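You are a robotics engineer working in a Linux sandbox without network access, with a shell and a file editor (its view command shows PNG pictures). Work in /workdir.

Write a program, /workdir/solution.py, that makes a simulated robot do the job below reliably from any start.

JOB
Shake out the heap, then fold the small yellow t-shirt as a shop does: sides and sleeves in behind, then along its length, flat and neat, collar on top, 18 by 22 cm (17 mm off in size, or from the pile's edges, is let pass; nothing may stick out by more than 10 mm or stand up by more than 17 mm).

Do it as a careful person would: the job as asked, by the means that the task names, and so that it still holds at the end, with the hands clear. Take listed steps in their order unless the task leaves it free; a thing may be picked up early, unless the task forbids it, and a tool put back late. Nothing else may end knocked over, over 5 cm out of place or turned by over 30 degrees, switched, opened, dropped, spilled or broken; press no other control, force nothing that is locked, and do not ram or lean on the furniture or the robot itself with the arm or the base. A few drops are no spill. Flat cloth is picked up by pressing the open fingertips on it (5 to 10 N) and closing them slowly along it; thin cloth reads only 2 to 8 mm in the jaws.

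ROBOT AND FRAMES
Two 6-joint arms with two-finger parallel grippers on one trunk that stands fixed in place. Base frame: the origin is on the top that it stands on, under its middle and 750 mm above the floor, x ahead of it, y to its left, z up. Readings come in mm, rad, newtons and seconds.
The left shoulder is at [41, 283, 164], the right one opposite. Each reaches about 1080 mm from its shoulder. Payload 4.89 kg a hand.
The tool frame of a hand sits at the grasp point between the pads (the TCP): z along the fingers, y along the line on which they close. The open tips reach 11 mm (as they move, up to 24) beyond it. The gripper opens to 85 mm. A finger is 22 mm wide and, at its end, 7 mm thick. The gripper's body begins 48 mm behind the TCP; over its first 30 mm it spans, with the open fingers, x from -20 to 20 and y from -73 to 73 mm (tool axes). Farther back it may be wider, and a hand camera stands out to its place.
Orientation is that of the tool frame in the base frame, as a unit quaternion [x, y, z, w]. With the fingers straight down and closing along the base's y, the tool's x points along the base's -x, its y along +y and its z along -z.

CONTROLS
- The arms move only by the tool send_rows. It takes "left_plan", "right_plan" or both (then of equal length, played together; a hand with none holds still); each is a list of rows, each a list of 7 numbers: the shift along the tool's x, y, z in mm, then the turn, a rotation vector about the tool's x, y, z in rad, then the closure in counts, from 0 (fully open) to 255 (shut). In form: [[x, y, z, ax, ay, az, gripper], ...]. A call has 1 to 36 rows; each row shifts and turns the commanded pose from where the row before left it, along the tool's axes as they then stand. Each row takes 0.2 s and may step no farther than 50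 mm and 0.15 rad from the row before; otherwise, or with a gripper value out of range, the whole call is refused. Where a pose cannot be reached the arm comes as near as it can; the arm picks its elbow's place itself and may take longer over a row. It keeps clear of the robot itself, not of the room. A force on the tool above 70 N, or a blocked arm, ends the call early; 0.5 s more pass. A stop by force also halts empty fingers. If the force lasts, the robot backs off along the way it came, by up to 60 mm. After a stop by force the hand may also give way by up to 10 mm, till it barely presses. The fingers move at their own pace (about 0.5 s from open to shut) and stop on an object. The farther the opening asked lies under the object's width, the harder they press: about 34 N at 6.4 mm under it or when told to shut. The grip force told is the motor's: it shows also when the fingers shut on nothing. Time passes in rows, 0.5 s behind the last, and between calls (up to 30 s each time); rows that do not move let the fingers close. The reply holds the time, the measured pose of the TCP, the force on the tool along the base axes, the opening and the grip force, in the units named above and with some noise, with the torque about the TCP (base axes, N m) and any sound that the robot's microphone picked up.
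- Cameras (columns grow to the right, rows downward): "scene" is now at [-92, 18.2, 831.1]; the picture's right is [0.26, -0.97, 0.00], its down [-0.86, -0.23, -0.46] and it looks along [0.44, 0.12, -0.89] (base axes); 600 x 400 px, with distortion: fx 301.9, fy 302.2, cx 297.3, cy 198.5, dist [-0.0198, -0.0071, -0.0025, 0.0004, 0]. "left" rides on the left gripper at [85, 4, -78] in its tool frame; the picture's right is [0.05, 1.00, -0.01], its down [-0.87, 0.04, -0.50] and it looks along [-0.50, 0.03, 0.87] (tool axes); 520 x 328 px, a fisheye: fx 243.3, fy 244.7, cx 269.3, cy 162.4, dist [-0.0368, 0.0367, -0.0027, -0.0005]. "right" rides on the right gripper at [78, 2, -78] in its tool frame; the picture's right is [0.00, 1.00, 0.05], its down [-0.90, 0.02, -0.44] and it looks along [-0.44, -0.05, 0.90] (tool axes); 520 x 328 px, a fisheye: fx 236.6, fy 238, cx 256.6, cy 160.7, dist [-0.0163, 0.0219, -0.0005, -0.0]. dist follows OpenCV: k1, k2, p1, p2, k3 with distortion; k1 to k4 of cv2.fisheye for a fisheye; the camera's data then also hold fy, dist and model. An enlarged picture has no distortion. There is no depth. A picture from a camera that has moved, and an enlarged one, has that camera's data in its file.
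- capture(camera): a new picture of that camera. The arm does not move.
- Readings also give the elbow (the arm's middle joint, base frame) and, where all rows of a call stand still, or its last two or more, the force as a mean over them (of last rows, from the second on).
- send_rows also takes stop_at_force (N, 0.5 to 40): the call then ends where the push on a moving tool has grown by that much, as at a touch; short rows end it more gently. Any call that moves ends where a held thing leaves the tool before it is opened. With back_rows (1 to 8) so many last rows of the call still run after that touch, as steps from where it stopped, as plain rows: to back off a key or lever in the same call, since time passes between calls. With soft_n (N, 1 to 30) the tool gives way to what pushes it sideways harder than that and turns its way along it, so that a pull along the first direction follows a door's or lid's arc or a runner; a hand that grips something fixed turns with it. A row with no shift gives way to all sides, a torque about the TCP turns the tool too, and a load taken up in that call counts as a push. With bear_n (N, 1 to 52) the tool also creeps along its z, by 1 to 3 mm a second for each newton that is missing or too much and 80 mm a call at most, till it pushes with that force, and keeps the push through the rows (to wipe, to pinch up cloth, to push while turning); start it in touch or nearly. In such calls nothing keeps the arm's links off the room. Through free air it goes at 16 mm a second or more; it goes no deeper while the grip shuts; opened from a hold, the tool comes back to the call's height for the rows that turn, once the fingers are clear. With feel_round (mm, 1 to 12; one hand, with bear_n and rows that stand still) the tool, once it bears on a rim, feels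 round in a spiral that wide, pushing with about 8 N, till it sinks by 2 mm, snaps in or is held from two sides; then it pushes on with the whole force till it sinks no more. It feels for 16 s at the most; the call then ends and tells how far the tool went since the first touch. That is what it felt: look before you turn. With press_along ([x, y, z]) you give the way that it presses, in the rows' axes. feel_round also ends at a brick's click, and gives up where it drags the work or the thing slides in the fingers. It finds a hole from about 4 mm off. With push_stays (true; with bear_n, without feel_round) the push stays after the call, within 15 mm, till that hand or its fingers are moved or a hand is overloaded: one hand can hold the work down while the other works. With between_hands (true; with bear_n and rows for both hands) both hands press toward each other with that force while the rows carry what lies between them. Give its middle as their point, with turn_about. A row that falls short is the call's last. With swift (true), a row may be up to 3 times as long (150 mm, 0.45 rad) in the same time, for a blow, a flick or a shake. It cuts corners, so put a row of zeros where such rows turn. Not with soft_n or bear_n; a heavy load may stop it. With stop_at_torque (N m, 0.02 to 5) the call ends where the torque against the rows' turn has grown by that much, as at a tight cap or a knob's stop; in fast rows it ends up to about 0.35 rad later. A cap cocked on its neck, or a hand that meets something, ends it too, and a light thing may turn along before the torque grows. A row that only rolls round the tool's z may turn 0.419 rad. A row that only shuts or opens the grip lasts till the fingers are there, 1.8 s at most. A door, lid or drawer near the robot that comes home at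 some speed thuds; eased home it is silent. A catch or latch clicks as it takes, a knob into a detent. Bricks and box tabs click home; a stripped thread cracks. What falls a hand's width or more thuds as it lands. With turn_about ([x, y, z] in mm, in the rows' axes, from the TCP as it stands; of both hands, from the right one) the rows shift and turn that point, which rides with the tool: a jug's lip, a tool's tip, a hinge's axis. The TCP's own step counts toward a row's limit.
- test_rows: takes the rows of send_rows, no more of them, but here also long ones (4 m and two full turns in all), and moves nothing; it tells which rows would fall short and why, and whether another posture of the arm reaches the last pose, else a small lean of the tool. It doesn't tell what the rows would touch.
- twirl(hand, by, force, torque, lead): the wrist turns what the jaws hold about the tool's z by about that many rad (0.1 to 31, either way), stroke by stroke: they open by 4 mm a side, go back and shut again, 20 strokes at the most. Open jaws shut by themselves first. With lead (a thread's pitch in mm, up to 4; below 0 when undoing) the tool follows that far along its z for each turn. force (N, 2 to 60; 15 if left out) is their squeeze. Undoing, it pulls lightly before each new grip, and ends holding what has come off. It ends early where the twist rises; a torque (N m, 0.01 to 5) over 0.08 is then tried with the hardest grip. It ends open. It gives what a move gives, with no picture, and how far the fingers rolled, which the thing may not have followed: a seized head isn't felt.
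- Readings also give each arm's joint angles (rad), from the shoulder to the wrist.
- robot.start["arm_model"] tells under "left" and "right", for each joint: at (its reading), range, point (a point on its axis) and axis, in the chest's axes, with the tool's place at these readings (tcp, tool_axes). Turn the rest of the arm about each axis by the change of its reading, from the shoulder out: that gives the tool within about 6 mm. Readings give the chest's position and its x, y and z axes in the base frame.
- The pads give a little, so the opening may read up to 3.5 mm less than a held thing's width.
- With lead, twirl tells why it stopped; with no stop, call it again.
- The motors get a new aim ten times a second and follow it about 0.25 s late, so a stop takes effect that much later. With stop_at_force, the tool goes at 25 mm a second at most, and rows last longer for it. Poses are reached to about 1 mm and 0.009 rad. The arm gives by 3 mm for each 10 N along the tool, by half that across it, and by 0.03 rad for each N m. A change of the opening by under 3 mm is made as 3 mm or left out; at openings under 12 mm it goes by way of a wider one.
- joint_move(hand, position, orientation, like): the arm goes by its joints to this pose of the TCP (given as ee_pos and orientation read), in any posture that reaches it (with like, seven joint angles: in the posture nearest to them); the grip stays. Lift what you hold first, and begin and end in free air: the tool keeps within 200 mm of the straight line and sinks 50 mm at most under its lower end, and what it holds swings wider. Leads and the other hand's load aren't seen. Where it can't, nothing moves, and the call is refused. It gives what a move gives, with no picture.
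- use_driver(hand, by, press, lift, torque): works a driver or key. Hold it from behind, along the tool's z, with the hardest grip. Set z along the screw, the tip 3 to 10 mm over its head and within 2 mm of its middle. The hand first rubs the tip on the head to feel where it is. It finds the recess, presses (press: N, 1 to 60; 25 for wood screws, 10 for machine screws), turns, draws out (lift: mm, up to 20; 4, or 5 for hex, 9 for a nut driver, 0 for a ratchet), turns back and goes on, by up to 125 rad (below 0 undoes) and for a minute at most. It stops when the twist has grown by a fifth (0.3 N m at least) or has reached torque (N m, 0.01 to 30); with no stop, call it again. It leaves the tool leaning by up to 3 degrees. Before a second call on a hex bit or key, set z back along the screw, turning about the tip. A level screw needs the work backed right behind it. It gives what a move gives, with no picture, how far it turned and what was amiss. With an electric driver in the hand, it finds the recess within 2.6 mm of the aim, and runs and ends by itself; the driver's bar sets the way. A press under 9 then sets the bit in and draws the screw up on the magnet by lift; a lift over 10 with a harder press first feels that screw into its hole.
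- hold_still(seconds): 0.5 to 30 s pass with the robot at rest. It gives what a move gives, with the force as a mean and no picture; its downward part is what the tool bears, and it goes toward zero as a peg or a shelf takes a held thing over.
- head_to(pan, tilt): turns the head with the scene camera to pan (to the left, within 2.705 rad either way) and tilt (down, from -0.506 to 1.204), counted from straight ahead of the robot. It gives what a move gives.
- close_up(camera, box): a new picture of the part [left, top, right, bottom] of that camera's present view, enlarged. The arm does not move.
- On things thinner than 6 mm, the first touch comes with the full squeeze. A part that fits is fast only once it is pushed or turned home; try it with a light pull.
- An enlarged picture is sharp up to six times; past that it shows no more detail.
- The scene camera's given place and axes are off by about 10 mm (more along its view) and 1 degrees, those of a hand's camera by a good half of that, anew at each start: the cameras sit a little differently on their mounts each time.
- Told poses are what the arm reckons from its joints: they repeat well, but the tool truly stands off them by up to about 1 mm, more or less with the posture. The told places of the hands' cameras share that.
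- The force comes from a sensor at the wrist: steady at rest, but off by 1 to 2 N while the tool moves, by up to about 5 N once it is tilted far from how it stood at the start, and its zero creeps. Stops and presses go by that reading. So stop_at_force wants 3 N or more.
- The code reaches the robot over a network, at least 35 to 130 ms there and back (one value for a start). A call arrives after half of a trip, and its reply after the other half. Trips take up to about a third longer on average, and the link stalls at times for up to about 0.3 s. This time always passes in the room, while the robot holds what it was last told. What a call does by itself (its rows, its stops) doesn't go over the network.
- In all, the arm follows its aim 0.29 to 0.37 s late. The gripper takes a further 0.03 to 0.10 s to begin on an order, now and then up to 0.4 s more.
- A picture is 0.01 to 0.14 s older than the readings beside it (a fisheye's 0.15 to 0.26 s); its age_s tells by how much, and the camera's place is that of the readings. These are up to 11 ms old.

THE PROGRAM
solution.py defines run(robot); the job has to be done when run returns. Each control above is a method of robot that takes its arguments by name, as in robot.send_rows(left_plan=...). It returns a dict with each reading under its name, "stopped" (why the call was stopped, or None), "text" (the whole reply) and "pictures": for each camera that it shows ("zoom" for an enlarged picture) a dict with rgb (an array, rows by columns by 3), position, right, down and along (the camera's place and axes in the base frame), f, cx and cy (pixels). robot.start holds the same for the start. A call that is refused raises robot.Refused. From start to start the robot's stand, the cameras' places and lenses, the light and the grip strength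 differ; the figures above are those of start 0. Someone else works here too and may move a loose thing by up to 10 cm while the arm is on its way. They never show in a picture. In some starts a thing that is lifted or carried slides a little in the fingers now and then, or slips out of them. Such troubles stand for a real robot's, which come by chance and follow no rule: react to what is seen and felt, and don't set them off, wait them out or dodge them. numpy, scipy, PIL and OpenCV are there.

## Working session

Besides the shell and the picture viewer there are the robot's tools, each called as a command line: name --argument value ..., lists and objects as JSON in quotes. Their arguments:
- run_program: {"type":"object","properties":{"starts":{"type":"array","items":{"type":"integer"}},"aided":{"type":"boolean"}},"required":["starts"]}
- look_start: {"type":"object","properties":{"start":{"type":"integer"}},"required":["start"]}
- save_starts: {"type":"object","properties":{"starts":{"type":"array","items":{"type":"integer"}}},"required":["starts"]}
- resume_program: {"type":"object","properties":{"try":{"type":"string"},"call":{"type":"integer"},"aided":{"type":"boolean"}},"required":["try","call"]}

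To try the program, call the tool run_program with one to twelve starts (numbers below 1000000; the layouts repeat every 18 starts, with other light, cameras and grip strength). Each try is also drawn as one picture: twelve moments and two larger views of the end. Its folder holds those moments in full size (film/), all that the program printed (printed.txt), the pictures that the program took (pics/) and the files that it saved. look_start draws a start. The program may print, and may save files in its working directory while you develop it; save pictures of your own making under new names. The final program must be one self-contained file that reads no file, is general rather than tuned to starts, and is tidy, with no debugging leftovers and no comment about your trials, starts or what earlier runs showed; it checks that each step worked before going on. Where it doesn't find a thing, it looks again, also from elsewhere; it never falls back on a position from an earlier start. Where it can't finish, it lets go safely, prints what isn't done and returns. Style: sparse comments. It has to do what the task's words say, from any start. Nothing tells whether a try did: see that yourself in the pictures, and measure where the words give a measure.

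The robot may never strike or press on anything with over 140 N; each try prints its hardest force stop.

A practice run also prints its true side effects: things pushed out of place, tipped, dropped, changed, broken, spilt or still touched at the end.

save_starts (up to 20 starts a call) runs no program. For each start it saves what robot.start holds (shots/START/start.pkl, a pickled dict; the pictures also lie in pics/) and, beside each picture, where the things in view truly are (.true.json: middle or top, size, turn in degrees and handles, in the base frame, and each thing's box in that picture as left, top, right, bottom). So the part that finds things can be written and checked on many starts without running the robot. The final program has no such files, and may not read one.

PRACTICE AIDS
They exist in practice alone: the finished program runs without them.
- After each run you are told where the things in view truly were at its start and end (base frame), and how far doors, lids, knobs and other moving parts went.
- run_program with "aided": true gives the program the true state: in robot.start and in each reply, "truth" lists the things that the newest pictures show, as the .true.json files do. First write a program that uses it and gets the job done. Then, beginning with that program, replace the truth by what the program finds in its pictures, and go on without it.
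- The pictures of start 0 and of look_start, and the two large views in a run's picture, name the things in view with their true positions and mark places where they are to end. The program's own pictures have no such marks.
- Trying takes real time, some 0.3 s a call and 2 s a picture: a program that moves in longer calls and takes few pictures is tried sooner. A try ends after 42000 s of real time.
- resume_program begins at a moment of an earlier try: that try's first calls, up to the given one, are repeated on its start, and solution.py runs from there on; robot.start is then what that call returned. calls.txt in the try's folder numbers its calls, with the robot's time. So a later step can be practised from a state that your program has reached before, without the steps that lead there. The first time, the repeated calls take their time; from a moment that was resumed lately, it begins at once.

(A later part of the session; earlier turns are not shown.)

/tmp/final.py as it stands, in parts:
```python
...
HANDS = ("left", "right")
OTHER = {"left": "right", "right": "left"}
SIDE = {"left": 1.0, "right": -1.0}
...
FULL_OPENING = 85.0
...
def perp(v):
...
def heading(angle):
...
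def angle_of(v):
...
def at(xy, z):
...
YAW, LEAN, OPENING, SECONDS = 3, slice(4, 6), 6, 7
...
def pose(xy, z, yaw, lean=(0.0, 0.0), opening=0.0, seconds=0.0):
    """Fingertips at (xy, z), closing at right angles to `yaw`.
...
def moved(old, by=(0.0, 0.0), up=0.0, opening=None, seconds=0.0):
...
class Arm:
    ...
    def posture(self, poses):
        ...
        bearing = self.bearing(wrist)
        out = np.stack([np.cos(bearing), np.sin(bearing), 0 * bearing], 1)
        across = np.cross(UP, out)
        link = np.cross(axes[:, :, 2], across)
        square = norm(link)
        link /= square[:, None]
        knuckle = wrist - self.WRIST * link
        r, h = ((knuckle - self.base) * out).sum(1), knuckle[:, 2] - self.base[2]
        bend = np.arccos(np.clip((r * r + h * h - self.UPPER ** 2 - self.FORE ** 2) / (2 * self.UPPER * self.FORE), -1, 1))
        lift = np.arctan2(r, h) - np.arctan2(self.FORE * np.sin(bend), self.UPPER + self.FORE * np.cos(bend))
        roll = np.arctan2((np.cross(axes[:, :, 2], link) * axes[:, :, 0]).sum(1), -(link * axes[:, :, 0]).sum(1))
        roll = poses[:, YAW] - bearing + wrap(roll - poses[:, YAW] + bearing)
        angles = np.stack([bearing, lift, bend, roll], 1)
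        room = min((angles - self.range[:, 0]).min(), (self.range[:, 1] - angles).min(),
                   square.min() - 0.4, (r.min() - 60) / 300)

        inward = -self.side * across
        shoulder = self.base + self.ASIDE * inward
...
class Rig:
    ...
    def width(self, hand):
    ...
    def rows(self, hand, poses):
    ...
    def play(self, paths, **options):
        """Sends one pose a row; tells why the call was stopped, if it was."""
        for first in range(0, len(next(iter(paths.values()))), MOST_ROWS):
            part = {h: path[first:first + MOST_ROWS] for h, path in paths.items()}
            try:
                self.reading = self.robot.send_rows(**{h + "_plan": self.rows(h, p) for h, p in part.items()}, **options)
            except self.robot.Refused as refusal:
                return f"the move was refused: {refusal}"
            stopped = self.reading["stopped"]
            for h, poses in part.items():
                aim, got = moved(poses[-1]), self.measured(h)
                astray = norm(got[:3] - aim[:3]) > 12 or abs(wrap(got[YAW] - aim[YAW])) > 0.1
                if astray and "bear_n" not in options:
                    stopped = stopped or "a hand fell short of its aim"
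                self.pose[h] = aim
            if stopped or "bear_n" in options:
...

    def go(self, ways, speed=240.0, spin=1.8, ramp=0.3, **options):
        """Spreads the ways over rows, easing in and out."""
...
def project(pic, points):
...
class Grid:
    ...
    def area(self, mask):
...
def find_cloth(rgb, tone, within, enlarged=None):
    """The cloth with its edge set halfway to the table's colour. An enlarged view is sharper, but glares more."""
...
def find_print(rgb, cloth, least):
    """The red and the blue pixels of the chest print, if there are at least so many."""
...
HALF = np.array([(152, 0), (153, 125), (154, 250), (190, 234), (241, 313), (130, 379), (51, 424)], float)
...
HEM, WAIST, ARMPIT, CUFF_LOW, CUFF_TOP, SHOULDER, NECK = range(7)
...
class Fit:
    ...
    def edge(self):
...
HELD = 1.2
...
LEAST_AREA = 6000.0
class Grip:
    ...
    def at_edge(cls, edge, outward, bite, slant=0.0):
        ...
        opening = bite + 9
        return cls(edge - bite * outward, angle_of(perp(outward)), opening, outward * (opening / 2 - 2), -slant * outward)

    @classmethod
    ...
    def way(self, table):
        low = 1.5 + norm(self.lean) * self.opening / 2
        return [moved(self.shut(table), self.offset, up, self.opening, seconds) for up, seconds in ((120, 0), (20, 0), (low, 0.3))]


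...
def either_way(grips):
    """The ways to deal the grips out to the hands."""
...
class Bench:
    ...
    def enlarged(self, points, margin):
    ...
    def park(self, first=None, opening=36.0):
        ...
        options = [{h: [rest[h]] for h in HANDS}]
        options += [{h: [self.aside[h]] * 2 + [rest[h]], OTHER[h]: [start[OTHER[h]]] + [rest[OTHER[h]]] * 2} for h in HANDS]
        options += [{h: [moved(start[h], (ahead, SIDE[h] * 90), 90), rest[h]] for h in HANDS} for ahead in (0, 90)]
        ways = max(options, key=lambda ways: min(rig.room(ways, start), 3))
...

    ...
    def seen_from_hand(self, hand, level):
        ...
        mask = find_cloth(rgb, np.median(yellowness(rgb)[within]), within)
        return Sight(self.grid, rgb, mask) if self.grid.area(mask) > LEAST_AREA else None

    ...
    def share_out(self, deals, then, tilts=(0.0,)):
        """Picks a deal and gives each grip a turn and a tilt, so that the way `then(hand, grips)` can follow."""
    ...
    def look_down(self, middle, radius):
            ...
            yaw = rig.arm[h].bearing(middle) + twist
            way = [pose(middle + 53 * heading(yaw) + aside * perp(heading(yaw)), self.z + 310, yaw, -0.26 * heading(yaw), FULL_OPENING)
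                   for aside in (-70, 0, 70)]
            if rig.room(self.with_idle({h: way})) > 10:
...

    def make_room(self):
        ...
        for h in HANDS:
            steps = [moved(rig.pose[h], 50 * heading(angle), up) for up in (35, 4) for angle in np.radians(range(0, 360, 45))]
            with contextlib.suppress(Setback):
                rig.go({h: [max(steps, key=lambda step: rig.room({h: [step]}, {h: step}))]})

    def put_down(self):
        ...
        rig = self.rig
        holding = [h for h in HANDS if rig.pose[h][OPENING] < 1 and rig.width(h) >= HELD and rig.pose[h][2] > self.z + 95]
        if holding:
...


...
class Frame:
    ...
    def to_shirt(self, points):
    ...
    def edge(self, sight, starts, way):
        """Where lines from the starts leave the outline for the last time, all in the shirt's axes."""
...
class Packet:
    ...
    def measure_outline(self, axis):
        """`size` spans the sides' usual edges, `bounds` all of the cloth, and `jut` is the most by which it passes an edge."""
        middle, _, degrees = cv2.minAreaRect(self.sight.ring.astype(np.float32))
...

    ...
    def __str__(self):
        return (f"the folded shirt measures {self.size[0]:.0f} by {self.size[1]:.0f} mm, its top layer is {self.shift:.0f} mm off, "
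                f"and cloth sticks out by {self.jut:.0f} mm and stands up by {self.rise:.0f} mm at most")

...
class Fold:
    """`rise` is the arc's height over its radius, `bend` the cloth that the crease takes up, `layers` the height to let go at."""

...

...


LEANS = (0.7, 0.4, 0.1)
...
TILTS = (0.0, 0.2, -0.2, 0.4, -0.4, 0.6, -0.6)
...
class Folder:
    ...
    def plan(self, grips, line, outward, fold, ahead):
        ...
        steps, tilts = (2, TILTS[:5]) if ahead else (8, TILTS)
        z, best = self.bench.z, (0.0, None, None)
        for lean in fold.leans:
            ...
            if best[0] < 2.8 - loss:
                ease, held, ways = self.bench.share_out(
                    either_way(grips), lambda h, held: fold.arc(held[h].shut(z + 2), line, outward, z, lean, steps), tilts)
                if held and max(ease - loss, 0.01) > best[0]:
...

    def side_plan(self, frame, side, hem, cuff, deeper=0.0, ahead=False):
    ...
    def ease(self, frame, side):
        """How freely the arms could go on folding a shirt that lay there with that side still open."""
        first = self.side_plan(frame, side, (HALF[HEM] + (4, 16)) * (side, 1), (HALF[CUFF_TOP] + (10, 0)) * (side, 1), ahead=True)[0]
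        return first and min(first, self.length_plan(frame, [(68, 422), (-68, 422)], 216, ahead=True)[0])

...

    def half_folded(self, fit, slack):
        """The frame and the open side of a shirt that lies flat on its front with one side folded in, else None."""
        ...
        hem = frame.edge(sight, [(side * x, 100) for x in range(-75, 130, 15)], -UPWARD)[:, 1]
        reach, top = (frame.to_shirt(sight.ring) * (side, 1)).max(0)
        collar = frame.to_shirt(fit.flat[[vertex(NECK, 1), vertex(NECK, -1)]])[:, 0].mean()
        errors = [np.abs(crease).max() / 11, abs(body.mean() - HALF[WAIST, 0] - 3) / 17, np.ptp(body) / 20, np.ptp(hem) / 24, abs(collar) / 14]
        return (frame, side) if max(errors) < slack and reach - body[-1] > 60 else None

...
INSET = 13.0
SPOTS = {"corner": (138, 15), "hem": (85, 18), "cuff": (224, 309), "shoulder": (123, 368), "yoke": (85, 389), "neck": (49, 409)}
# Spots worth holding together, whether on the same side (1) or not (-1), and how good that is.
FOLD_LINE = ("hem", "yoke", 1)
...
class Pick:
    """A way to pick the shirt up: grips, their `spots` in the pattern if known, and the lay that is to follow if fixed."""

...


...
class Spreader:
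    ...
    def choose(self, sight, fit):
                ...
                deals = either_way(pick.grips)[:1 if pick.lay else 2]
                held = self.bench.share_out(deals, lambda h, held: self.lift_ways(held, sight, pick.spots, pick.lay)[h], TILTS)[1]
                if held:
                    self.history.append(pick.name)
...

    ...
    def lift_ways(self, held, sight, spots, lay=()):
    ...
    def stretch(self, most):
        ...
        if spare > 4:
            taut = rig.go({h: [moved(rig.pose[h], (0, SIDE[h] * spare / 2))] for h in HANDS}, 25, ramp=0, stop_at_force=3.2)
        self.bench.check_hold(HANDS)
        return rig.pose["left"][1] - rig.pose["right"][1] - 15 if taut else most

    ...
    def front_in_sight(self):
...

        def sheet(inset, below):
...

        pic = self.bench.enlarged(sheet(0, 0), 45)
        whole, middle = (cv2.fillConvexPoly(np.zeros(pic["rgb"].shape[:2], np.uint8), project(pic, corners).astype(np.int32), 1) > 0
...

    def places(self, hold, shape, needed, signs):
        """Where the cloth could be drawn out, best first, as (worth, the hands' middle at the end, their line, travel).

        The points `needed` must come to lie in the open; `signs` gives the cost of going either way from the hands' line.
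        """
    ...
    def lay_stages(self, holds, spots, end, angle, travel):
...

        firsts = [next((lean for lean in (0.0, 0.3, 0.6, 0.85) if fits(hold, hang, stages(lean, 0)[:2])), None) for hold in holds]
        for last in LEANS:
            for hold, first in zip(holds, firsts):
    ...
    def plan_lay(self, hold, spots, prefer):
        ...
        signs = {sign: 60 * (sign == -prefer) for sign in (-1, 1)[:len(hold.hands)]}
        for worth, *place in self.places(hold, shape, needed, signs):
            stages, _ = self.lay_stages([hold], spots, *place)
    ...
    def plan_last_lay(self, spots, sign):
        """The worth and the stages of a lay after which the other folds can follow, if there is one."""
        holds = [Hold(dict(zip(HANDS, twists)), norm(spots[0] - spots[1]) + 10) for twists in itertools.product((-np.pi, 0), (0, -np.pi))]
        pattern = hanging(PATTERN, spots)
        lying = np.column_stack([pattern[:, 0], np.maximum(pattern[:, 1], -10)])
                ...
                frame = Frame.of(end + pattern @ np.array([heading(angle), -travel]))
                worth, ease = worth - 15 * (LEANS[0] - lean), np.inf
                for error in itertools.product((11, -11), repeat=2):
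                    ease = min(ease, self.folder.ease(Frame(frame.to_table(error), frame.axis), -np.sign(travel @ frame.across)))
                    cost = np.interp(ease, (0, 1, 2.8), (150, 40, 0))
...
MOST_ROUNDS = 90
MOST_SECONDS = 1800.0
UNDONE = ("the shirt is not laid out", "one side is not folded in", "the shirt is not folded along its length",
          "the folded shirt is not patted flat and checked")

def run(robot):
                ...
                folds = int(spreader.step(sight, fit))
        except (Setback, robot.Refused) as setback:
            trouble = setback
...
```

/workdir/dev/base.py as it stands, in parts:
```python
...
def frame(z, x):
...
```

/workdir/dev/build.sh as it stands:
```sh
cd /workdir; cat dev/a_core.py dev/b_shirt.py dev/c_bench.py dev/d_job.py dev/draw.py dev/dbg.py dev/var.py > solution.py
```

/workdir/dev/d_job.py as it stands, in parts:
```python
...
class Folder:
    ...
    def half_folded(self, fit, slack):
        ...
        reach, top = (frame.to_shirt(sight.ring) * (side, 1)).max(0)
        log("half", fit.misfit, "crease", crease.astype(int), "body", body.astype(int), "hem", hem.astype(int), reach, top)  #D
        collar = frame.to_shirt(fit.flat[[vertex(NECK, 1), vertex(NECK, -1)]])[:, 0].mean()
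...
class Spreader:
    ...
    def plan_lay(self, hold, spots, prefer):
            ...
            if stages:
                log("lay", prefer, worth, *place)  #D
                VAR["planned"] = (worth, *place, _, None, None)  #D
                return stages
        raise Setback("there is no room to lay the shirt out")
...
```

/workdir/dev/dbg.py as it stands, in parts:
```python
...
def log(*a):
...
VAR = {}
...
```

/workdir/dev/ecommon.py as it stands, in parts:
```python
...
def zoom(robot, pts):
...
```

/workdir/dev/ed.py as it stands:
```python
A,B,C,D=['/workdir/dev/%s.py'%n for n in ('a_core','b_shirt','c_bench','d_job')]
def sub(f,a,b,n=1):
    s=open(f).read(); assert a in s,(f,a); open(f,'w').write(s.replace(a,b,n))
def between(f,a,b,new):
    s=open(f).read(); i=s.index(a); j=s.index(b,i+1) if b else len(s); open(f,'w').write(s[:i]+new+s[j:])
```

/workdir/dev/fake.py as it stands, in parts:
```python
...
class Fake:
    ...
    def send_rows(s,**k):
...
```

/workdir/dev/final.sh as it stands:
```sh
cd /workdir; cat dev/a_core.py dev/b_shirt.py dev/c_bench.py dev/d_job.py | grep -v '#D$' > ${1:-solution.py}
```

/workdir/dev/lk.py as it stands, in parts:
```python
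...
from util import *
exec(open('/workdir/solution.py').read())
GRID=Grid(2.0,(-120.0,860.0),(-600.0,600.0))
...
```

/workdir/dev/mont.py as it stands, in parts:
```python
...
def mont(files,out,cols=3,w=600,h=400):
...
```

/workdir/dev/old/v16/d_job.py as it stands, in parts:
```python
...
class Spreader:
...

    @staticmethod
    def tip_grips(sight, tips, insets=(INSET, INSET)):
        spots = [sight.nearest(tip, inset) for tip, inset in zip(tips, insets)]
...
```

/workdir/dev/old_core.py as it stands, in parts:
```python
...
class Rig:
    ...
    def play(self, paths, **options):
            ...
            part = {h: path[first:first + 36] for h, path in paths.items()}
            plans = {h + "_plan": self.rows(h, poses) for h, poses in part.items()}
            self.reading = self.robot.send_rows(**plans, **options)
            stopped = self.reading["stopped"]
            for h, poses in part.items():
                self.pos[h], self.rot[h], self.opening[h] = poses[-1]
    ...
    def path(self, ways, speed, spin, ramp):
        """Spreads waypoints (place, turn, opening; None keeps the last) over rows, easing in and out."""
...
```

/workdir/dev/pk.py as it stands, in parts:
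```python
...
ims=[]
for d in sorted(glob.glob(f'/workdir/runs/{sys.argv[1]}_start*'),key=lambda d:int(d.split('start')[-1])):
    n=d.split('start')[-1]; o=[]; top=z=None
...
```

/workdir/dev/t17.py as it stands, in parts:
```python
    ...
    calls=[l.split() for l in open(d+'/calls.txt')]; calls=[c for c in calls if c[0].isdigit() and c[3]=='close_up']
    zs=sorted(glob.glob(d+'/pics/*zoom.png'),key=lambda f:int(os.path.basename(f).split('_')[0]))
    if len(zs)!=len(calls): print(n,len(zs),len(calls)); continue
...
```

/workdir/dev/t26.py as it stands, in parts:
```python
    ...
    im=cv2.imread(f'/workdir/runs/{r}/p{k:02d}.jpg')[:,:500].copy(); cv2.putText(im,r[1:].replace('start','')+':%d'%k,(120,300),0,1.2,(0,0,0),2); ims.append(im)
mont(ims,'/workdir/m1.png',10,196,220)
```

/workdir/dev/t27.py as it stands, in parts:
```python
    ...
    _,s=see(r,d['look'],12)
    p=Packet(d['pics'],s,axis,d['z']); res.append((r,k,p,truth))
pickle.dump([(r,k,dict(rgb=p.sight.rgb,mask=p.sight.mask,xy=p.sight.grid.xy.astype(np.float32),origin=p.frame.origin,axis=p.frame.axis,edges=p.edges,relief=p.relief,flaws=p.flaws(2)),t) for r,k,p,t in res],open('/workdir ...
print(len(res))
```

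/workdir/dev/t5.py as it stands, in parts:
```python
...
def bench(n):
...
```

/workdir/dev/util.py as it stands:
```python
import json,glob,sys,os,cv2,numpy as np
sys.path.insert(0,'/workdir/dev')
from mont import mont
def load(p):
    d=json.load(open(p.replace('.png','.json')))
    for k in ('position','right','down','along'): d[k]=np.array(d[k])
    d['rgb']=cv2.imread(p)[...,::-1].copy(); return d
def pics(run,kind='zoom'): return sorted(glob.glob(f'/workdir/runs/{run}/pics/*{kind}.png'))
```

```bash
cd /workdir && python - <<'E'
exec(open('dev/ed.py').read())
sub(C,"if self.grid.area(mask) > LEAST_AREA","if self.grid.area(mask & within) > LEAST_AREA")
sub(A,'''        bend = np.arccos(np.clip((r * r + h * h - self.UPPER ** 2 - self.FORE ** 2) / (2 * self.UPPER * self.FORE), -1, 1))
''','''        cosine = (r * r + h * h - self.UPPER ** 2 - self.FORE ** 2) / (2 * self.UPPER * self.FORE)
        bend = np.arccos(np.clip(cosine, -1, 1))
''')
sub(A,'''            try:
                self.reading = self.robot.send_rows(**{h + "_plan": self.rows(h, p) for h, p in part.items()}, **options)
''','''            plans = {h + "_plan": self.rows(h, poses) for h, poses in part.items()}
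            try:
                self.reading = self.robot.send_rows(**plans, **options)
''')
sub(C,'''        return cls(edge - bite * outward, angle_of(perp(outward)), opening, outward * (opening / 2 - 2), -slant * outward)
''','''        offset = outward * (opening / 2 - 2)
        return cls(edge - bite * outward, angle_of(perp(outward)), opening, offset, -slant * outward)
''')
sub(C,'''self.opening, seconds) for up, seconds in''','''self.opening, seconds)
                for up, seconds in''')
sub(C,'''[rest[OTHER[h]]] * 2} for h in HANDS]''','''[rest[OTHER[h]]] * 2}
                    for h in HANDS]''')
sub(C,'''            way = [pose(middle + 53 * heading(yaw) + aside * perp(heading(yaw)), self.z + 310, yaw, -0.26 * heading(yaw), FULL_OPENING)
''','''            ahead = heading(yaw)
            way = [pose(middle + 53 * ahead + aside * perp(ahead), self.z + 310, yaw, -0.26 * ahead, FULL_OPENING)
''')
sub(C,'''up) for up in (35, 4) for angle''','''up)
                     for up in (35, 4) for angle''')
sub(C,'''[h for h in HANDS if rig.pose[h][OPENING] < 1 and rig.width(h) >= HELD and rig.pose[h][2] > self.z + 95]''',
 '''[h for h, p in rig.pose.items() if p[OPENING] < 1 and rig.width(h) >= HELD and p[2] > self.z + 95]''')
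sub(D,'''"""`size` spans the sides' usual edges, `bounds` all of the cloth, and `jut` is the most by which it passes an edge."""''',
 '''"""`size` spans the sides' median edges, `bounds` all of the cloth; `jut` is how far it passes an edge."""''')
sub(D,'''        return (f"the folded shirt measures {self.size[0]:.0f} by {self.size[1]:.0f} mm, its top layer is {self.shift:.0f} mm off, "
''','''        return (f"the folded shirt measures {self.size[0]:.0f} by {self.size[1]:.0f} mm, "
                f"its top layer is {self.shift:.0f} mm off, "
''')
sub(D,'''"""`rise` is the arc's height over its radius, `bend` the cloth that the crease takes up, `layers` the height to let go at."""''',
 '''"""An arc `rise` times as high as its radius; the crease takes up `bend`, and the hands let go at `layers`."""''')
sub(D,'''                ease, held, ways = self.bench.share_out(
                    either_way(grips), lambda''','''                ease, held, ways = self.bench.share_out(
                    deals, lambda''')
sub(D,"z, best = self.bench.z, (0.0, None, None)","z, deals, best = self.bench.z, either_way(grips), (0.0, None, None)")
sub(D,'''        first = self.side_plan(frame, side, (HALF[HEM] + (4, 16)) * (side, 1), (HALF[CUFF_TOP] + (10, 0)) * (side, 1), ahead=True)[0]
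''','''        hem, cuff = (HALF[[HEM, CUFF_TOP]] + [(4, 16), (10, 0)]) * (side, 1)
        first = self.side_plan(frame, side, hem, cuff, ahead=True)[0]
''')
sub(D,"- 3) / 17, np.ptp(body)","- 3) / 17,\n                  np.ptp(body)")
sub(D,"reach, top = (frame.to_shirt(sight.ring) * (side, 1)).max(0)","reach = (side * frame.to_shirt(sight.ring)[:, 0]).max()")
sub(D,"reach, top)  #D","reach)  #D")
sub(D,"    def half_folded(self, fit, slack):","    @staticmethod\n    def half_folded(fit, slack):")
sub(D,'(224, 309), "shoulder"','(224, 309),\n         "shoulder"')
sub(D,'''"""A way to pick the shirt up: grips, their `spots` in the pattern if known, and the lay that is to follow if fixed."""''',
 '''"""A way to pick the shirt up: grips, their `spots` in the pattern if known, and the lay to follow if fixed."""''')
sub(D,'''                held = self.bench.share_out(deals, lambda h, held: self.lift_ways(held, sight, pick.spots, pick.lay)[h], TILTS)[1]
''','''                _, held, _ = self.bench.share_out(
                    deals, lambda h, grips: self.lift_ways(grips, sight, pick.spots, pick.lay)[h], TILTS)
''')
sub(D,'''            taut = rig.go({h: [moved(rig.pose[h], (0, SIDE[h] * spare / 2))] for h in HANDS}, 25, ramp=0, stop_at_force=3.2)
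''','''            ways = {h: [moved(rig.pose[h], (0, SIDE[h] * spare / 2))] for h in HANDS}
            taut = rig.go(ways, 25, ramp=0, stop_at_force=3.2)
''')
between(D,'''        pic = self.bench.enlarged(sheet(0, 0), 45)''','    def places','''        def pixels(corners):
            blank = np.zeros(pic["rgb"].shape[:2], np.uint8)
            return cv2.fillConvexPoly(blank, project(pic, corners).astype(np.int32), 1) > 0

        pic = self.bench.enlarged(sheet(0, 0), 45)
        cloth = find_cloth(pic["rgb"], self.bench.tone, pixels(sheet(0, 0)))
        log("front", find_print(pic["rgb"], cloth & pixels(sheet(0.2, 35)), 0).sum())  #D
        return find_print(pic["rgb"], cloth & pixels(sheet(0.2, 35)), 25).any()

''')
sub(D,"`signs` gives the cost of going either way from the hands' line.","`signs` gives the cost of either way from the hands' line.")
sub(D,"[:2])), None) for hold in holds]","[:2])), None)\n                  for hold in holds]")
sub(D,"+ 10) for twists in","+ 10)\n                 for twists in")
sub(D,'''                worth, ease = worth - 15 * (LEANS[0] - lean), np.inf
''','''                side = -np.sign(travel @ frame.across)
                worth, ease = worth - 15 * (LEANS[0] - lean), np.inf
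''')
sub(D,"frame.axis), -np.sign(travel @ frame.across)))","frame.axis), side))")
sub(D,"for worth, *place in self.places(hold, shape, needed, signs):","for _, *place in self.places(hold, shape, needed, signs):")
sub(D,'''                log("lay", prefer, worth, *place)  #D
                VAR["planned"] = (worth, *place, _, None, None)  #D
''','''                log("lay", prefer, *place)  #D
''')
sub(D,"except (Setback, robot.Refused) as setback:","except (Setback, robot.Refused, *UNREADABLE) as setback:")
sub(D,"MOST_SECONDS = 1800.0\n","MOST_SECONDS = 1800.0\nUNREADABLE = (ValueError, IndexError, cv2.error)  # raised by an outline that makes no sense\n")
E
sh dev/build.sh; sh dev/final.sh /tmp/final.py; awk 'length>120{print NR": "$0}' /tmp/final.py; grep -n "VAR\|log(\"\|status(\|#" /tmp/final.py; python dev/fake.py 0 2>&1 | cut -c1-150 | tail -45; tail -52 /tmp/final.py
```

```text
63:# ---------------------------------------------------------------- arms
257:# ---------------------------------------------------------------- pictures
465:# ---------------------------------------------------------------- the shirt's outline
467:# Half of the flat pattern in mm: across from the middle, and up from the hem.
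686:# ---------------------------------------------------------------- the work place
1042:# ---------------------------------------------------------------- folding
1045:WIDTH = 173.0  # from crease to crease; the rounded edges add to it
1046:THICKNESS = (3.0, 4.0, 5.0, 12.0)  # of the outline, after each fold
1095:    RED_TIP = np.array([-8.0, -163.0])  # of the print, from the middle of the collar's edge
1309:# ---------------------------------------------------------------- shaking out
1319:# Spots worth holding together, whether on the same side (1) or not (-1), and how good that is.
1629:# ---------------------------------------------------------------- the job
1633:UNREADABLE = (ValueError, IndexError, cv2.error)  # raised by an outline that makes no sense
[1681.3|  35] down l [420.0, 430.0, 364.0] F[0.4, 0.0, 0.3] w36 r [366.2, -242.7, 21.8] F[0.1, 0.0, -0.2] w36 
[1683.6|  35] pinched l [420.0, 430.0, 364.0] F[0.4, 0.0, 0.3] w36 r [368.0, -238.0, 21.8] F[0.1, 0.0, -0.2] w4 
[1689.2|  36] lay 0 [355.8, 230.8] 3.04 [0.1, 1.0]
[1694.5|  36] laid l [420.0, 430.0, 364.0] F[0.4, 0.0, 0.3] w36 r [356.1, 233.2, 31.2] F[0.1, 0.0, -0.2] w4 
[1698.0|  36] look 0 0.29 None
[1698.0|  36] holds 0.1 tip; 0.1 tip; 0.1 tip; 0.1 tip; -3.0 middle;
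[1698.0|  36] ACT 76 tip [368.0, -238.0]
[1699.7|  36] astray 0.0
[1703.1|  36] down l [420.0, 430.0, 364.0] F[0.4, 0.0, 0.3] w36 r [366.2, -242.7, 21.8] F[0.1, 0.0, -0.2] w36 
[1705.4|  36] pinched l [420.0, 430.0, 364.0] F[0.4, 0.0, 0.3] w36 r [368.0, -238.0, 21.8] F[0.1, 0.0, -0.2] w4 
[1711.0|  36] lay 0 [355.8, 230.8] 3.04 [0.1, 1.0]
[1716.3|  36] laid l [420.0, 430.0, 364.0] F[0.4, 0.0, 0.3] w36 r [356.1, 233.2, 31.2] F[0.1, 0.0, -0.2] w4 
[1719.8|  36] look 0 0.29 None
[1719.8|  36] holds 0.1 tip; 0.1 tip; 0.1 tip; 0.1 tip; -3.0 middle;
[1719.8|  36] ACT 77 tip [368.0, -238.0]
[1721.5|  36] astray 0.0
[1724.9|  36] down l [420.0, 430.0, 364.0] F[0.4, 0.0, 0.3] w36 r [366.2, -242.7, 21.8] F[0.1, 0.0, -0.2] w36 
[1727.2|  36] pinched l [420.0, 430.0, 364.0] F[0.4, 0.0, 0.3] w36 r [368.0, -238.0, 21.8] F[0.1, 0.0, -0.2] w4 
[1732.8|  36] lay 0 [355.8, 230.8] 3.04 [0.1, 1.0]
[1738.1|  36] laid l [420.0, 430.0, 364.0] F[0.4, 0.0, 0.3] w36 r [356.1, 233.2, 31.2] F[0.1, 0.0, -0.2] w4 
[1741.6|  36] look 0 0.29 None
[1741.6|  36] holds 0.1 tip; 0.1 tip; 0.1 tip; 0.1 tip; -3.0 middle;
[1741.6|  36] ACT 78 tip [368.0, -238.0]
[1743.3|  36] astray 0.0
[1746.7|  36] down l [420.0, 430.0, 364.0] F[0.4, 0.0, 0.3] w36 r [366.2, -242.7, 21.8] F[0.1, 0.0, -0.2] w36 
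[1749.0|  36] pinched l [420.0, 430.0, 364.0] F[0.4, 0.0, 0.3] w36 r [368.0, -238.0, 21.8] F[0.1, 0.0, -0.2] w4 
[1754.6|  37] lay 0 [355.8, 230.8] 3.04 [0.1, 1.0]
[1759.9|  37] laid l [420.0, 430.0, 364.0] F[0.4, 0.0, 0.3] w36 r [356.1, 233.2, 31.2] F[0.1, 0.0, -0.2] w4 
[1763.4|  37] look 0 0.29 None
[1763.4|  37] holds 0.1 tip; 0.1 tip; 0.1 tip; 0.1 tip; -3.0 middle;
[1763.4|  37] ACT 79 tip [368.0, -238.0]
[1765.1|  37] astray 0.0
[1768.5|  37] down l [420.0, 430.0, 364.0] F[0.4, 0.0, 0.3] w36 r [366.2, -242.7, 21.8] F[0.1, 0.0, -0.2] w36 
[1770.8|  37] pinched l [420.0, 430.0, 364.0] F[0.4, 0.0, 0.3] w36 r [368.0, -238.0, 21.8] F[0.1, 0.0, -0.2] w4 
[1776.4|  37] lay 0 [355.8, 230.8] 3.04 [0.1, 1.0]
[1781.7|  37] laid l [420.0, 430.0, 364.0] F[0.4, 0.0, 0.3] w36 r [356.1, 233.2, 31.2] F[0.1, 0.0, -0.2] w4 
[1785.2|  37] look 0 0.29 None
[1785.2|  37] holds 0.1 tip; 0.1 tip; 0.1 tip; 0.1 tip; -3.0 middle;
[1785.2|  37] ACT 80 tip [368.0, -238.0]
[1786.9|  37] astray 0.0
[1790.3|  37] down l [420.0, 430.0, 364.0] F[0.4, 0.0, 0.3] w36 r [366.2, -242.7, 21.8] F[0.1, 0.0, -0.2] w36 
[1792.6|  37] pinched l [420.0, 430.0, 364.0] F[0.4, 0.0, 0.3] w36 r [368.0, -238.0, 21.8] F[0.1, 0.0, -0.2] w4 
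[1798.2|  37] lay 0 [355.8, 230.8] 3.04 [0.1, 1.0]
[1803.5|  37] laid l [420.0, 430.0, 364.0] F[0.4, 0.0, 0.3] w36 r [356.1, 233.2, 31.2] F[0.1, 0.0, -0.2] w4 

                else:
                    best = (worth - cost, stages)
        return best


# ---------------------------------------------------------------- the job

MOST_ROUNDS = 90
MOST_SECONDS = 1800.0
UNREADABLE = (ValueError, IndexError, cv2.error)  # raised by an outline that makes no sense
UNDONE = ("the shirt is not laid out", "one side is not folded in", "the shirt is not folded along its length",
          "the folded shirt is not patted flat and checked")


def run(robot):
    bench = Bench(robot)
    folder, spreader = Folder(bench), None
    folds, trouble = 0, None
    for _ in range(MOST_ROUNDS):
        spent = bench.rig.clock() / MOST_SECONDS
        if spent > 1 and folds == 0:
            break
        slack = np.interp(spent, (0.3, 0.8), (1.0, 1.5))
        try:
            if spreader is None:
                bench.survey()
                spreader = Spreader(bench, folder)
            sight = bench.look(THICKNESS[folds])
            fit = best_fit(sight, [None] + sight.creases()) if sight.cover > 0.48 else None
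            if folder.tries >= len(DEEPER):
                folds = 0
            if folds == 3:
                folder.tries += 1
                packet = folder.flatten(sight)
                if not packet.flaws(margin=2 if spent < 0.45 else 0) or spent > 0.8:
                    print("Not done:" if packet.flaws() else "Done:", ", ".join(packet.flaws() + [str(packet)]))
                    return
                folds = 0
            elif folds == 2 and (frame := folder.strip(sight, slack)):
                folder.fold_length(sight, frame)
                folds = 3
            elif folds == 1 and (found := folder.half_folded(fit, slack)):
                folder.fold_side(sight, *found)
                folds = 2
            else:
                spreader.twisted |= folds == 1
                folds = folder.tries = 0
                folds = int(spreader.step(sight, fit))
        except (Setback, robot.Refused, *UNREADABLE) as setback:
            trouble = setback
            bench.put_down()
    print("Not done:", UNDONE[folds], f"(last trouble: {trouble})" if trouble else "")
```

```bash
cd /workdir && grep -h "ACT [1-5] \|PACKET\|FLAWS\|SETBACK" /tmp/f/log.txt | cut -c1-120 | head; sed -e 's/s,axis,d\[/s,-axis,d[/' -e '/^pickle.dump/d' -e 's/^print(len(res))/print([(r[1:].replace("start",""),k,round(p.shift)) for r,k,p,t in res]); print(sum(not p.flaws(2) for r,k,p,t in res),sum(not p.flaws(0) for r,k,p,t in res)); print(res[-1][2])/' dev/t27.py > dev/t31.py && python dev/t31.py && cp solution.py dev/devbuild.py && sh dev/final.sh && python -c "import solution" && rm -rf __pycache__ && sed -i "s#/workdir/solution.py#/workdir/dev/devbuild.py#" dev/lk.py && wc -l solution.py
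```

```text
[ 55.6|   1] ACT 1 tip [262.0, 98.0]
[ 77.4|   1] ACT 2 ('corner', 'yoke', 1) [248.0, 122.0] [306.0, -254.0]
[ 97.2|  10] ACT 3 ('hem', 'yoke', 1) [248.0, 122.0] [356.0, -234.0]
[116.2|  10] ACT 4 fold 0.8 [-0.2, 0.4] [564.4, -172.8] [555.7, 128.1] [474.2, -196.1] [314.9, 54.8]
[128.3|  11] ACT 5 fold 0.4 [0.2, 0.2] [396.7, 154.4] [267.2, 112.6] [491.2, -153.8] [360.5, -191.8]
[164.6|  12] PACKET 180x220 (184x223) j3 rnan s56
[164.6|  12] FLAWS ['its layers are not flush'] ['its layers are not flush']
[('13_0', 4, 16), ('13_1', 4, 7), ('13_12', 3, 1), ('13_2', 4, 8), ('13_3', 4, 25), ('13_4', 4, 3), ('13_5', 2, 13), ('13_7', 2, 1), ('13_8', 4, 10), ('13_9', 4, 12), ('16_18', 3, 10), ('16_18', 6, 18), ('16_19', 3, 11), ('16_19', 6, 12), ('16_20', 1, 28), ('16_21', 3, 12), ('16_22', 3, 14), ('16_23', 3, 13), ('16_23', 6, 15), ('16_24', 3, 12), ('16_24', 6, 28), ('16_24', 9, 3), ('16_25', 3, 15), ('16_25', 6, 9), ('16_28', 2, 15), ('16_31', 3, 14), ('16_32', 3, 7), ('16_32', 6, 7), ('16_35', 3, 2), ('16_35', 6, 4), ('17_36', 1, 18), ('17_37', 2, 14), ('17_41', 3, 3), ('17_42', 3, 29), ('17_43', 2, 2), ('17_44', 3, 2), ('17_46', 3, 3), ('23_107', 3, 4), ('23_107', 6, 3), ('23_131', 3, 8), ('23_133', 3, 4), ('23_141', 3, 17), ('23_142', 3, 22), ('23_142', 6, 4), ('23_155', 3, 21), ('23_155', 6, 9), ('23_155', 9, 2), ('23_162', 3, 0), ('23_163', 1, 6), ('23_186', 3, 11), ('23_189', 3, 10), ('23_194', 2, 9), ('23_40', 1, 11), ('23_40', 3, 6), ('23_40', 6, 4)]
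25 42
the folded shirt measures 172 by 206 mm, its top layer is 4 mm off, and cloth sticks out by 6 mm and stands up by 9 mm at most
1675 solution.py
```

run_program --starts '[216,217,218,219,220,221,222,223,224,225,226,229]'

```text
start 216: the program ran to its end; ended at 234 s after 132 calls; force stops 0; side effects: none; picture: runs/024_start216/film.png
truly, at the start (base frame, mm): small yellow t-shirt middle [333.0, 21.0, 22.0], its own corners (two of the hem, then the upper outer ends) [[409.0, 45.0, -8.0], [341.0, 18.0, -9.0], [262.0, 104.0, -9.0], [405.0, -40.0, -9.0]], the middle of its top edge [247.0, 22.0, -5.0], 21% lying open
truly, at the end (base frame, mm): small yellow t-shirt middle [423.0, -91.0, 2.0], its own corners (two of the hem, then the upper outer ends) [[482.0, -192.0, -4.0], [424.0, -210.0, 0.0], [467.0, -81.0, 4.0], [357.0, -129.0, 7.0]], the middle of its top edge [452.0, -189.0, -1.0], 26% lying open
Done: the folded shirt measures 177 by 217 mm, its top layer is 10 mm off, and cloth sticks out by 3 mm and stands up by 8 mm at most

start 217: the program ran to its end; ended at 1005 s after 552 calls; force stops 0; side effects: none; picture: runs/024_start217/film.png
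truly, at the start (base frame, mm): small yellow t-shirt middle [262.0, 23.0, 33.0], its own corners (two of the hem, then the upper outer ends) [[321.0, 12.0, -1.0], [270.0, 0.0, 11.0], [210.0, 85.0, -2.0], [273.0, -64.0, 3.0]], the middle of its top edge [184.0, 32.0, -1.0], 18% lying open
truly, at the end (base frame, mm): small yellow t-shirt middle [396.0, 278.0, 9.0], its own corners (two of the hem, then the upper outer ends) [[449.0, 380.0, 3.0], [485.0, 338.0, 6.0], [400.0, 288.0, 2.0], [456.0, 253.0, 11.0]], the middle of its top edge [457.0, 357.0, 4.0], 26% lying open
Done: the folded shirt measures 181 by 215 mm, its top layer is 11 mm off, and cloth sticks out by 5 mm and stands up by 11 mm at most

start 218: the program ran to its end; ended at 532 s after 287 calls; force stops 0; side effects: none; picture: runs/024_start218/film.png
truly, at the start (base frame, mm): small yellow t-shirt middle [384.0, 10.0, 27.0], its own corners (two of the hem, then the upper outer ends) [[448.0, -37.0, -4.0], [387.0, 2.0, -4.0], [410.0, 117.0, -4.0], [376.0, -84.0, -4.0]], the middle of its top edge [335.0, 81.0, 0.0], 21% lying open
truly, at the end (base frame, mm): small yellow t-shirt middle [441.0, 62.0, 6.0], its own corners (two of the hem, then the upper outer ends) [[462.0, 168.0, 4.0], [502.0, 155.0, 2.0], [399.0, 118.0, 10.0], [458.0, 48.0, 3.0]], the middle of its top edge [489.0, 150.0, 5.0], 26% lying open
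Done: the folded shirt measures 177 by 216 mm, its top layer is 8 mm off, and cloth sticks out by 7 mm and stands up by 10 mm at most

start 219: the program ran to its end; ended at 231 s after 134 calls; force stops 0; side effects: none; picture: runs/024_start219/film.png
truly, at the start (base frame, mm): small yellow t-shirt middle [361.0, -33.0, 29.0], its own corners (two of the hem, then the upper outer ends) [[410.0, -25.0, -1.0], [398.0, -14.0, -1.0], [306.0, 44.0, -1.0], [446.0, -38.0, -1.0]], the middle of its top edge [346.0, -34.0, 3.0], 18% lying open
truly, at the end (base frame, mm): small yellow t-shirt middle [386.0, -75.0, 9.0], its own corners (two of the hem, then the upper outer ends) [[403.0, -188.0, 7.0], [364.0, -179.0, 8.0], [380.0, -77.0, 7.0], [325.0, -106.0, 13.0]], the middle of its top edge [397.0, -172.0, 4.0], 26% lying open
Done: the folded shirt measures 179 by 215 mm, its top layer is 6 mm off, and cloth sticks out by 3 mm and stands up by 10 mm at most

start 220: the program ran to its end; ended at 1181 s after 618 calls; force stops 0; side effects: none; picture: runs/024_start220/film.png
truly, at the start (base frame, mm): small yellow t-shirt middle [380.0, -68.0, 33.0], its own corners (two of the hem, then the upper outer ends) [[361.0, 9.0, -2.0], [381.0, -71.0, 13.0], [313.0, -100.0, 23.0], [438.0, -88.0, -2.0]], the middle of its top edge [282.0, -81.0, 1.0], 15% lying open
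truly, at the end (base frame, mm): small yellow t-shirt middle [399.0, 38.0, 9.0], its own corners (two of the hem, then the upper outer ends) [[333.0, 125.0, 4.0], [365.0, 131.0, 2.0], [345.0, 19.0, 15.0], [391.0, 15.0, 1.0]], the middle of its top edge [348.0, 126.0, 9.0], 25% lying open
Done: the folded shirt measures 177 by 212 mm, its top layer is 1 mm off, and cloth sticks out by 4 mm and stands up by 11 mm at most

start 221: the program ran to its end; ended at 228 s after 128 calls; force stops 0; side effects: none; picture: runs/024_start221/film.png
truly, at the start (base frame, mm): small yellow t-shirt middle [235.0, 4.0, 20.0], its own corners (two of the hem, then the upper outer ends) [[310.0, 58.0, -5.0], [235.0, 27.0, 24.0], [188.0, 110.0, -6.0], [282.0, -69.0, -6.0]], the middle of its top edge [147.0, 37.0, -1.0], 20% lying open
truly, at the end (base frame, mm): small yellow t-shirt middle [347.0, 135.0, 6.0], its own corners (two of the hem, then the upper outer ends) [[339.0, 244.0, 7.0], [378.0, 249.0, 8.0], [285.0, 157.0, 9.0], [346.0, 110.0, -1.0]], the middle of its top edge [350.0, 233.0, 8.0], 25% lying open
Done: the folded shirt measures 170 by 216 mm, its top layer is 11 mm off, and cloth sticks out by 5 mm and stands up by 9 mm at most

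start 222: the program ran to its end; ended at 316 s after 165 calls; force stops 0; side effects: none; picture: runs/024_start222/film.png
truly, at the start (base frame, mm): small yellow t-shirt middle [352.0, 19.0, 24.0], its own corners (two of the hem, then the upper outer ends) [[292.0, -31.0, -6.0], [344.0, 19.0, -6.0], [451.0, -30.0, -7.0], [263.0, 49.0, -7.0]], the middle of its top edge [433.0, 51.0, -3.0], 20% lying open
truly, at the end (base frame, mm): small yellow t-shirt middle [368.0, 71.0, 4.0], its own corners (two of the hem, then the upper outer ends) [[314.0, 174.0, 0.0], [361.0, 183.0, -3.0], [295.0, 80.0, 9.0], [373.0, 63.0, -2.0]], the middle of its top edge [338.0, 173.0, -1.0], 26% lying open
Done: the folded shirt measures 174 by 214 mm, its top layer is 7 mm off, and cloth sticks out by 4 mm and stands up by 10 mm at most

start 223: the program ran to its end; ended at 365 s after 202 calls; force stops 0; side effects: none; picture: runs/024_start223/film.png
truly, at the start (base frame, mm): small yellow t-shirt middle [305.0, 3.0, 26.0], its own corners (two of the hem, then the upper outer ends) [[310.0, -102.0, -2.0], [311.0, -39.0, 5.0], [404.0, -86.0, -3.0], [229.0, 88.0, -3.0]], the middle of its top edge [390.0, -25.0, 4.0], 20% lying open
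truly, at the end (base frame, mm): small yellow t-shirt middle [344.0, -118.0, 8.0], its own corners (two of the hem, then the upper outer ends) [[340.0, -225.0, 15.0], [305.0, -218.0, 12.0], [396.0, -153.0, 5.0], [278.0, -119.0, 11.0]], the middle of its top edge [324.0, -220.0, 17.0], 25% lying open
Done: the folded shirt measures 169 by 209 mm, its top layer is 3 mm off, and cloth sticks out by 4 mm and stands up by 13 mm at most

start 224: the program ran to its end; ended at 210 s after 118 calls; force stops 0; side effects: none; picture: runs/024_start224/film.png
truly, at the start (base frame, mm): small yellow t-shirt middle [402.0, 53.0, 20.0], its own corners (two of the hem, then the upper outer ends) [[395.0, -6.0, -4.0], [418.0, 32.0, 13.0], [480.0, -12.0, -7.0], [273.0, 41.0, -7.0]], the middle of its top edge [456.0, 66.0, -7.0], 21% lying open
truly, at the end (base frame, mm): small yellow t-shirt middle [335.0, 43.0, 3.0], its own corners (two of the hem, then the upper outer ends) [[292.0, 134.0, 7.0], [328.0, 156.0, 3.0], [290.0, 41.0, 1.0], [379.0, 85.0, 8.0]], the middle of its top edge [300.0, 142.0, 8.0], 26% lying open
Done: the folded shirt measures 173 by 206 mm, its top layer is 6 mm off, and cloth sticks out by 6 mm and stands up by 9 mm at most

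start 225: the program ran to its end; ended at 1440 s after 803 calls; force stops 1, the hardest at 70 N; side effects: none; picture: runs/024_start225/film.png
truly, at the start (base frame, mm): small yellow t-shirt middle [420.0, 11.0, 25.0], its own corners (two of the hem, then the upper outer ends) [[497.0, 19.0, -3.0], [438.0, 34.0, -3.0], [376.0, 88.0, -3.0], [469.0, -80.0, -4.0]], the middle of its top edge [327.0, 19.0, 1.0], 21% lying open
truly, at the end (base frame, mm): small yellow t-shirt middle [389.0, -87.0, 7.0], its own corners (two of the hem, then the upper outer ends) [[407.0, -196.0, 9.0], [362.0, -214.0, 13.0], [445.0, -77.0, 14.0], [395.0, -106.0, 0.0]], the middle of its top edge [379.0, -185.0, 9.0], 27% lying open
Done: the folded shirt measures 179 by 217 mm, its top layer is 15 mm off, and cloth sticks out by 5 mm and stands up by 13 mm at most

start 226: the program ran to its end; ended at 779 s after 416 calls; force stops 0; side effects: none; picture: runs/024_start226/film.png
truly, at the start (base frame, mm): small yellow t-shirt middle [280.0, 56.0, 22.0], its own corners (two of the hem, then the upper outer ends) [[238.0, 84.0, -2.0], [215.0, 54.0, -2.0], [261.0, -51.0, -2.0], [187.0, 127.0, -2.0]], the middle of its top edge [313.0, 16.0, -2.0], 21% lying open
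truly, at the end (base frame, mm): small yellow t-shirt middle [453.0, 254.0, 8.0], its own corners (two of the hem, then the upper outer ends) [[484.0, 368.0, 16.0], [516.0, 342.0, 6.0], [414.0, 312.0, 14.0], [498.0, 232.0, 5.0]], the middle of its top edge [488.0, 346.0, 15.0], 26% lying open
Done: the folded shirt measures 178 by 218 mm, its top layer is 10 mm off, and cloth sticks out by 6 mm and stands up by 9 mm at most

start 229: the program ran to its end; ended at 195 s after 107 calls; force stops 0; side effects: none; picture: runs/024_start229/film.png
truly, at the start (base frame, mm): small yellow t-shirt middle [253.0, 15.0, 19.0], its own corners (two of the hem, then the upper outer ends) [[191.0, 31.0, -3.0], [259.0, 7.0, 18.0], [202.0, -96.0, -3.0], [257.0, 146.0, -3.0]], the middle of its top edge [304.0, -63.0, -3.0], 24% lying open
truly, at the end (base frame, mm): small yellow t-shirt middle [332.0, 43.0, 8.0], its own corners (two of the hem, then the upper outer ends) [[266.0, -42.0, 10.0], [241.0, -22.0, 14.0], [376.0, 19.0, 5.0], [268.0, 60.0, 11.0]], the middle of its top edge [259.0, -27.0, 14.0], 25% lying open
Done: the folded shirt measures 173 by 213 mm, its top layer is 7 mm off, and cloth sticks out by 3 mm and stands up by 9 mm at most
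```

```bash
cd /workdir && cp solution.py dev/old/final24.py && ls runs/024_start216/pics | tail -12; head -30 runs/024_start216/calls.txt | cut -c1-200; cat > dev/ends.py <<'E'
import sys; sys.path.insert(0,'/workdir/dev')
from util import *
ims=[]
for d in sorted(glob.glob(f'/workdir/runs/{sys.argv[1]}_start*')):
    im=cv2.imread(sorted(glob.glob(d+'/pics/*zoom.png'))[-2]); cv2.putText(im,d.split('start')[-1],(8,40),0,1.3,(0,0,255),3); ims.append(im)
mont(ims,'/workdir/m1.png',4,480,480)
E
python dev/ends.py 024
```

```text
144_scene.json
144_scene.png
145_zoom.json
145_zoom.png
147_right.json
147_right.png
148_zoom.json
148_zoom.png
150_zoom.json
150_zoom.png
152_zoom.json
152_zoom.png
1 1.1 s head_to
2 3.3 s send_rows
3 3.4 s capture
4 3.7 s capture
5 5.7 s send_rows
6 5.8 s close_up
7 5.9 s close_up
8 6.0 s capture
9 8.4 s send_rows
10 8.5 s close_up
11 8.6 s close_up
12 10.0 s send_rows
13 13.5 s send_rows
14 14.9 s send_rows
15 18.5 s send_rows
16 20.6 s send_rows
17 20.9 s capture
18 21.1 s close_up
19 23.1 s send_rows
20 23.2 s capture
21 24.6 s send_rows
22 26.8 s send_rows
23 29.1 s send_rows
24 32.5 s send_rows
25 34.6 s send_rows
26 39.9 s send_rows
27 43.6 s send_rows
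28 43.7 s capture
29 43.9 s close_up
30 46.0 s send_rows
```

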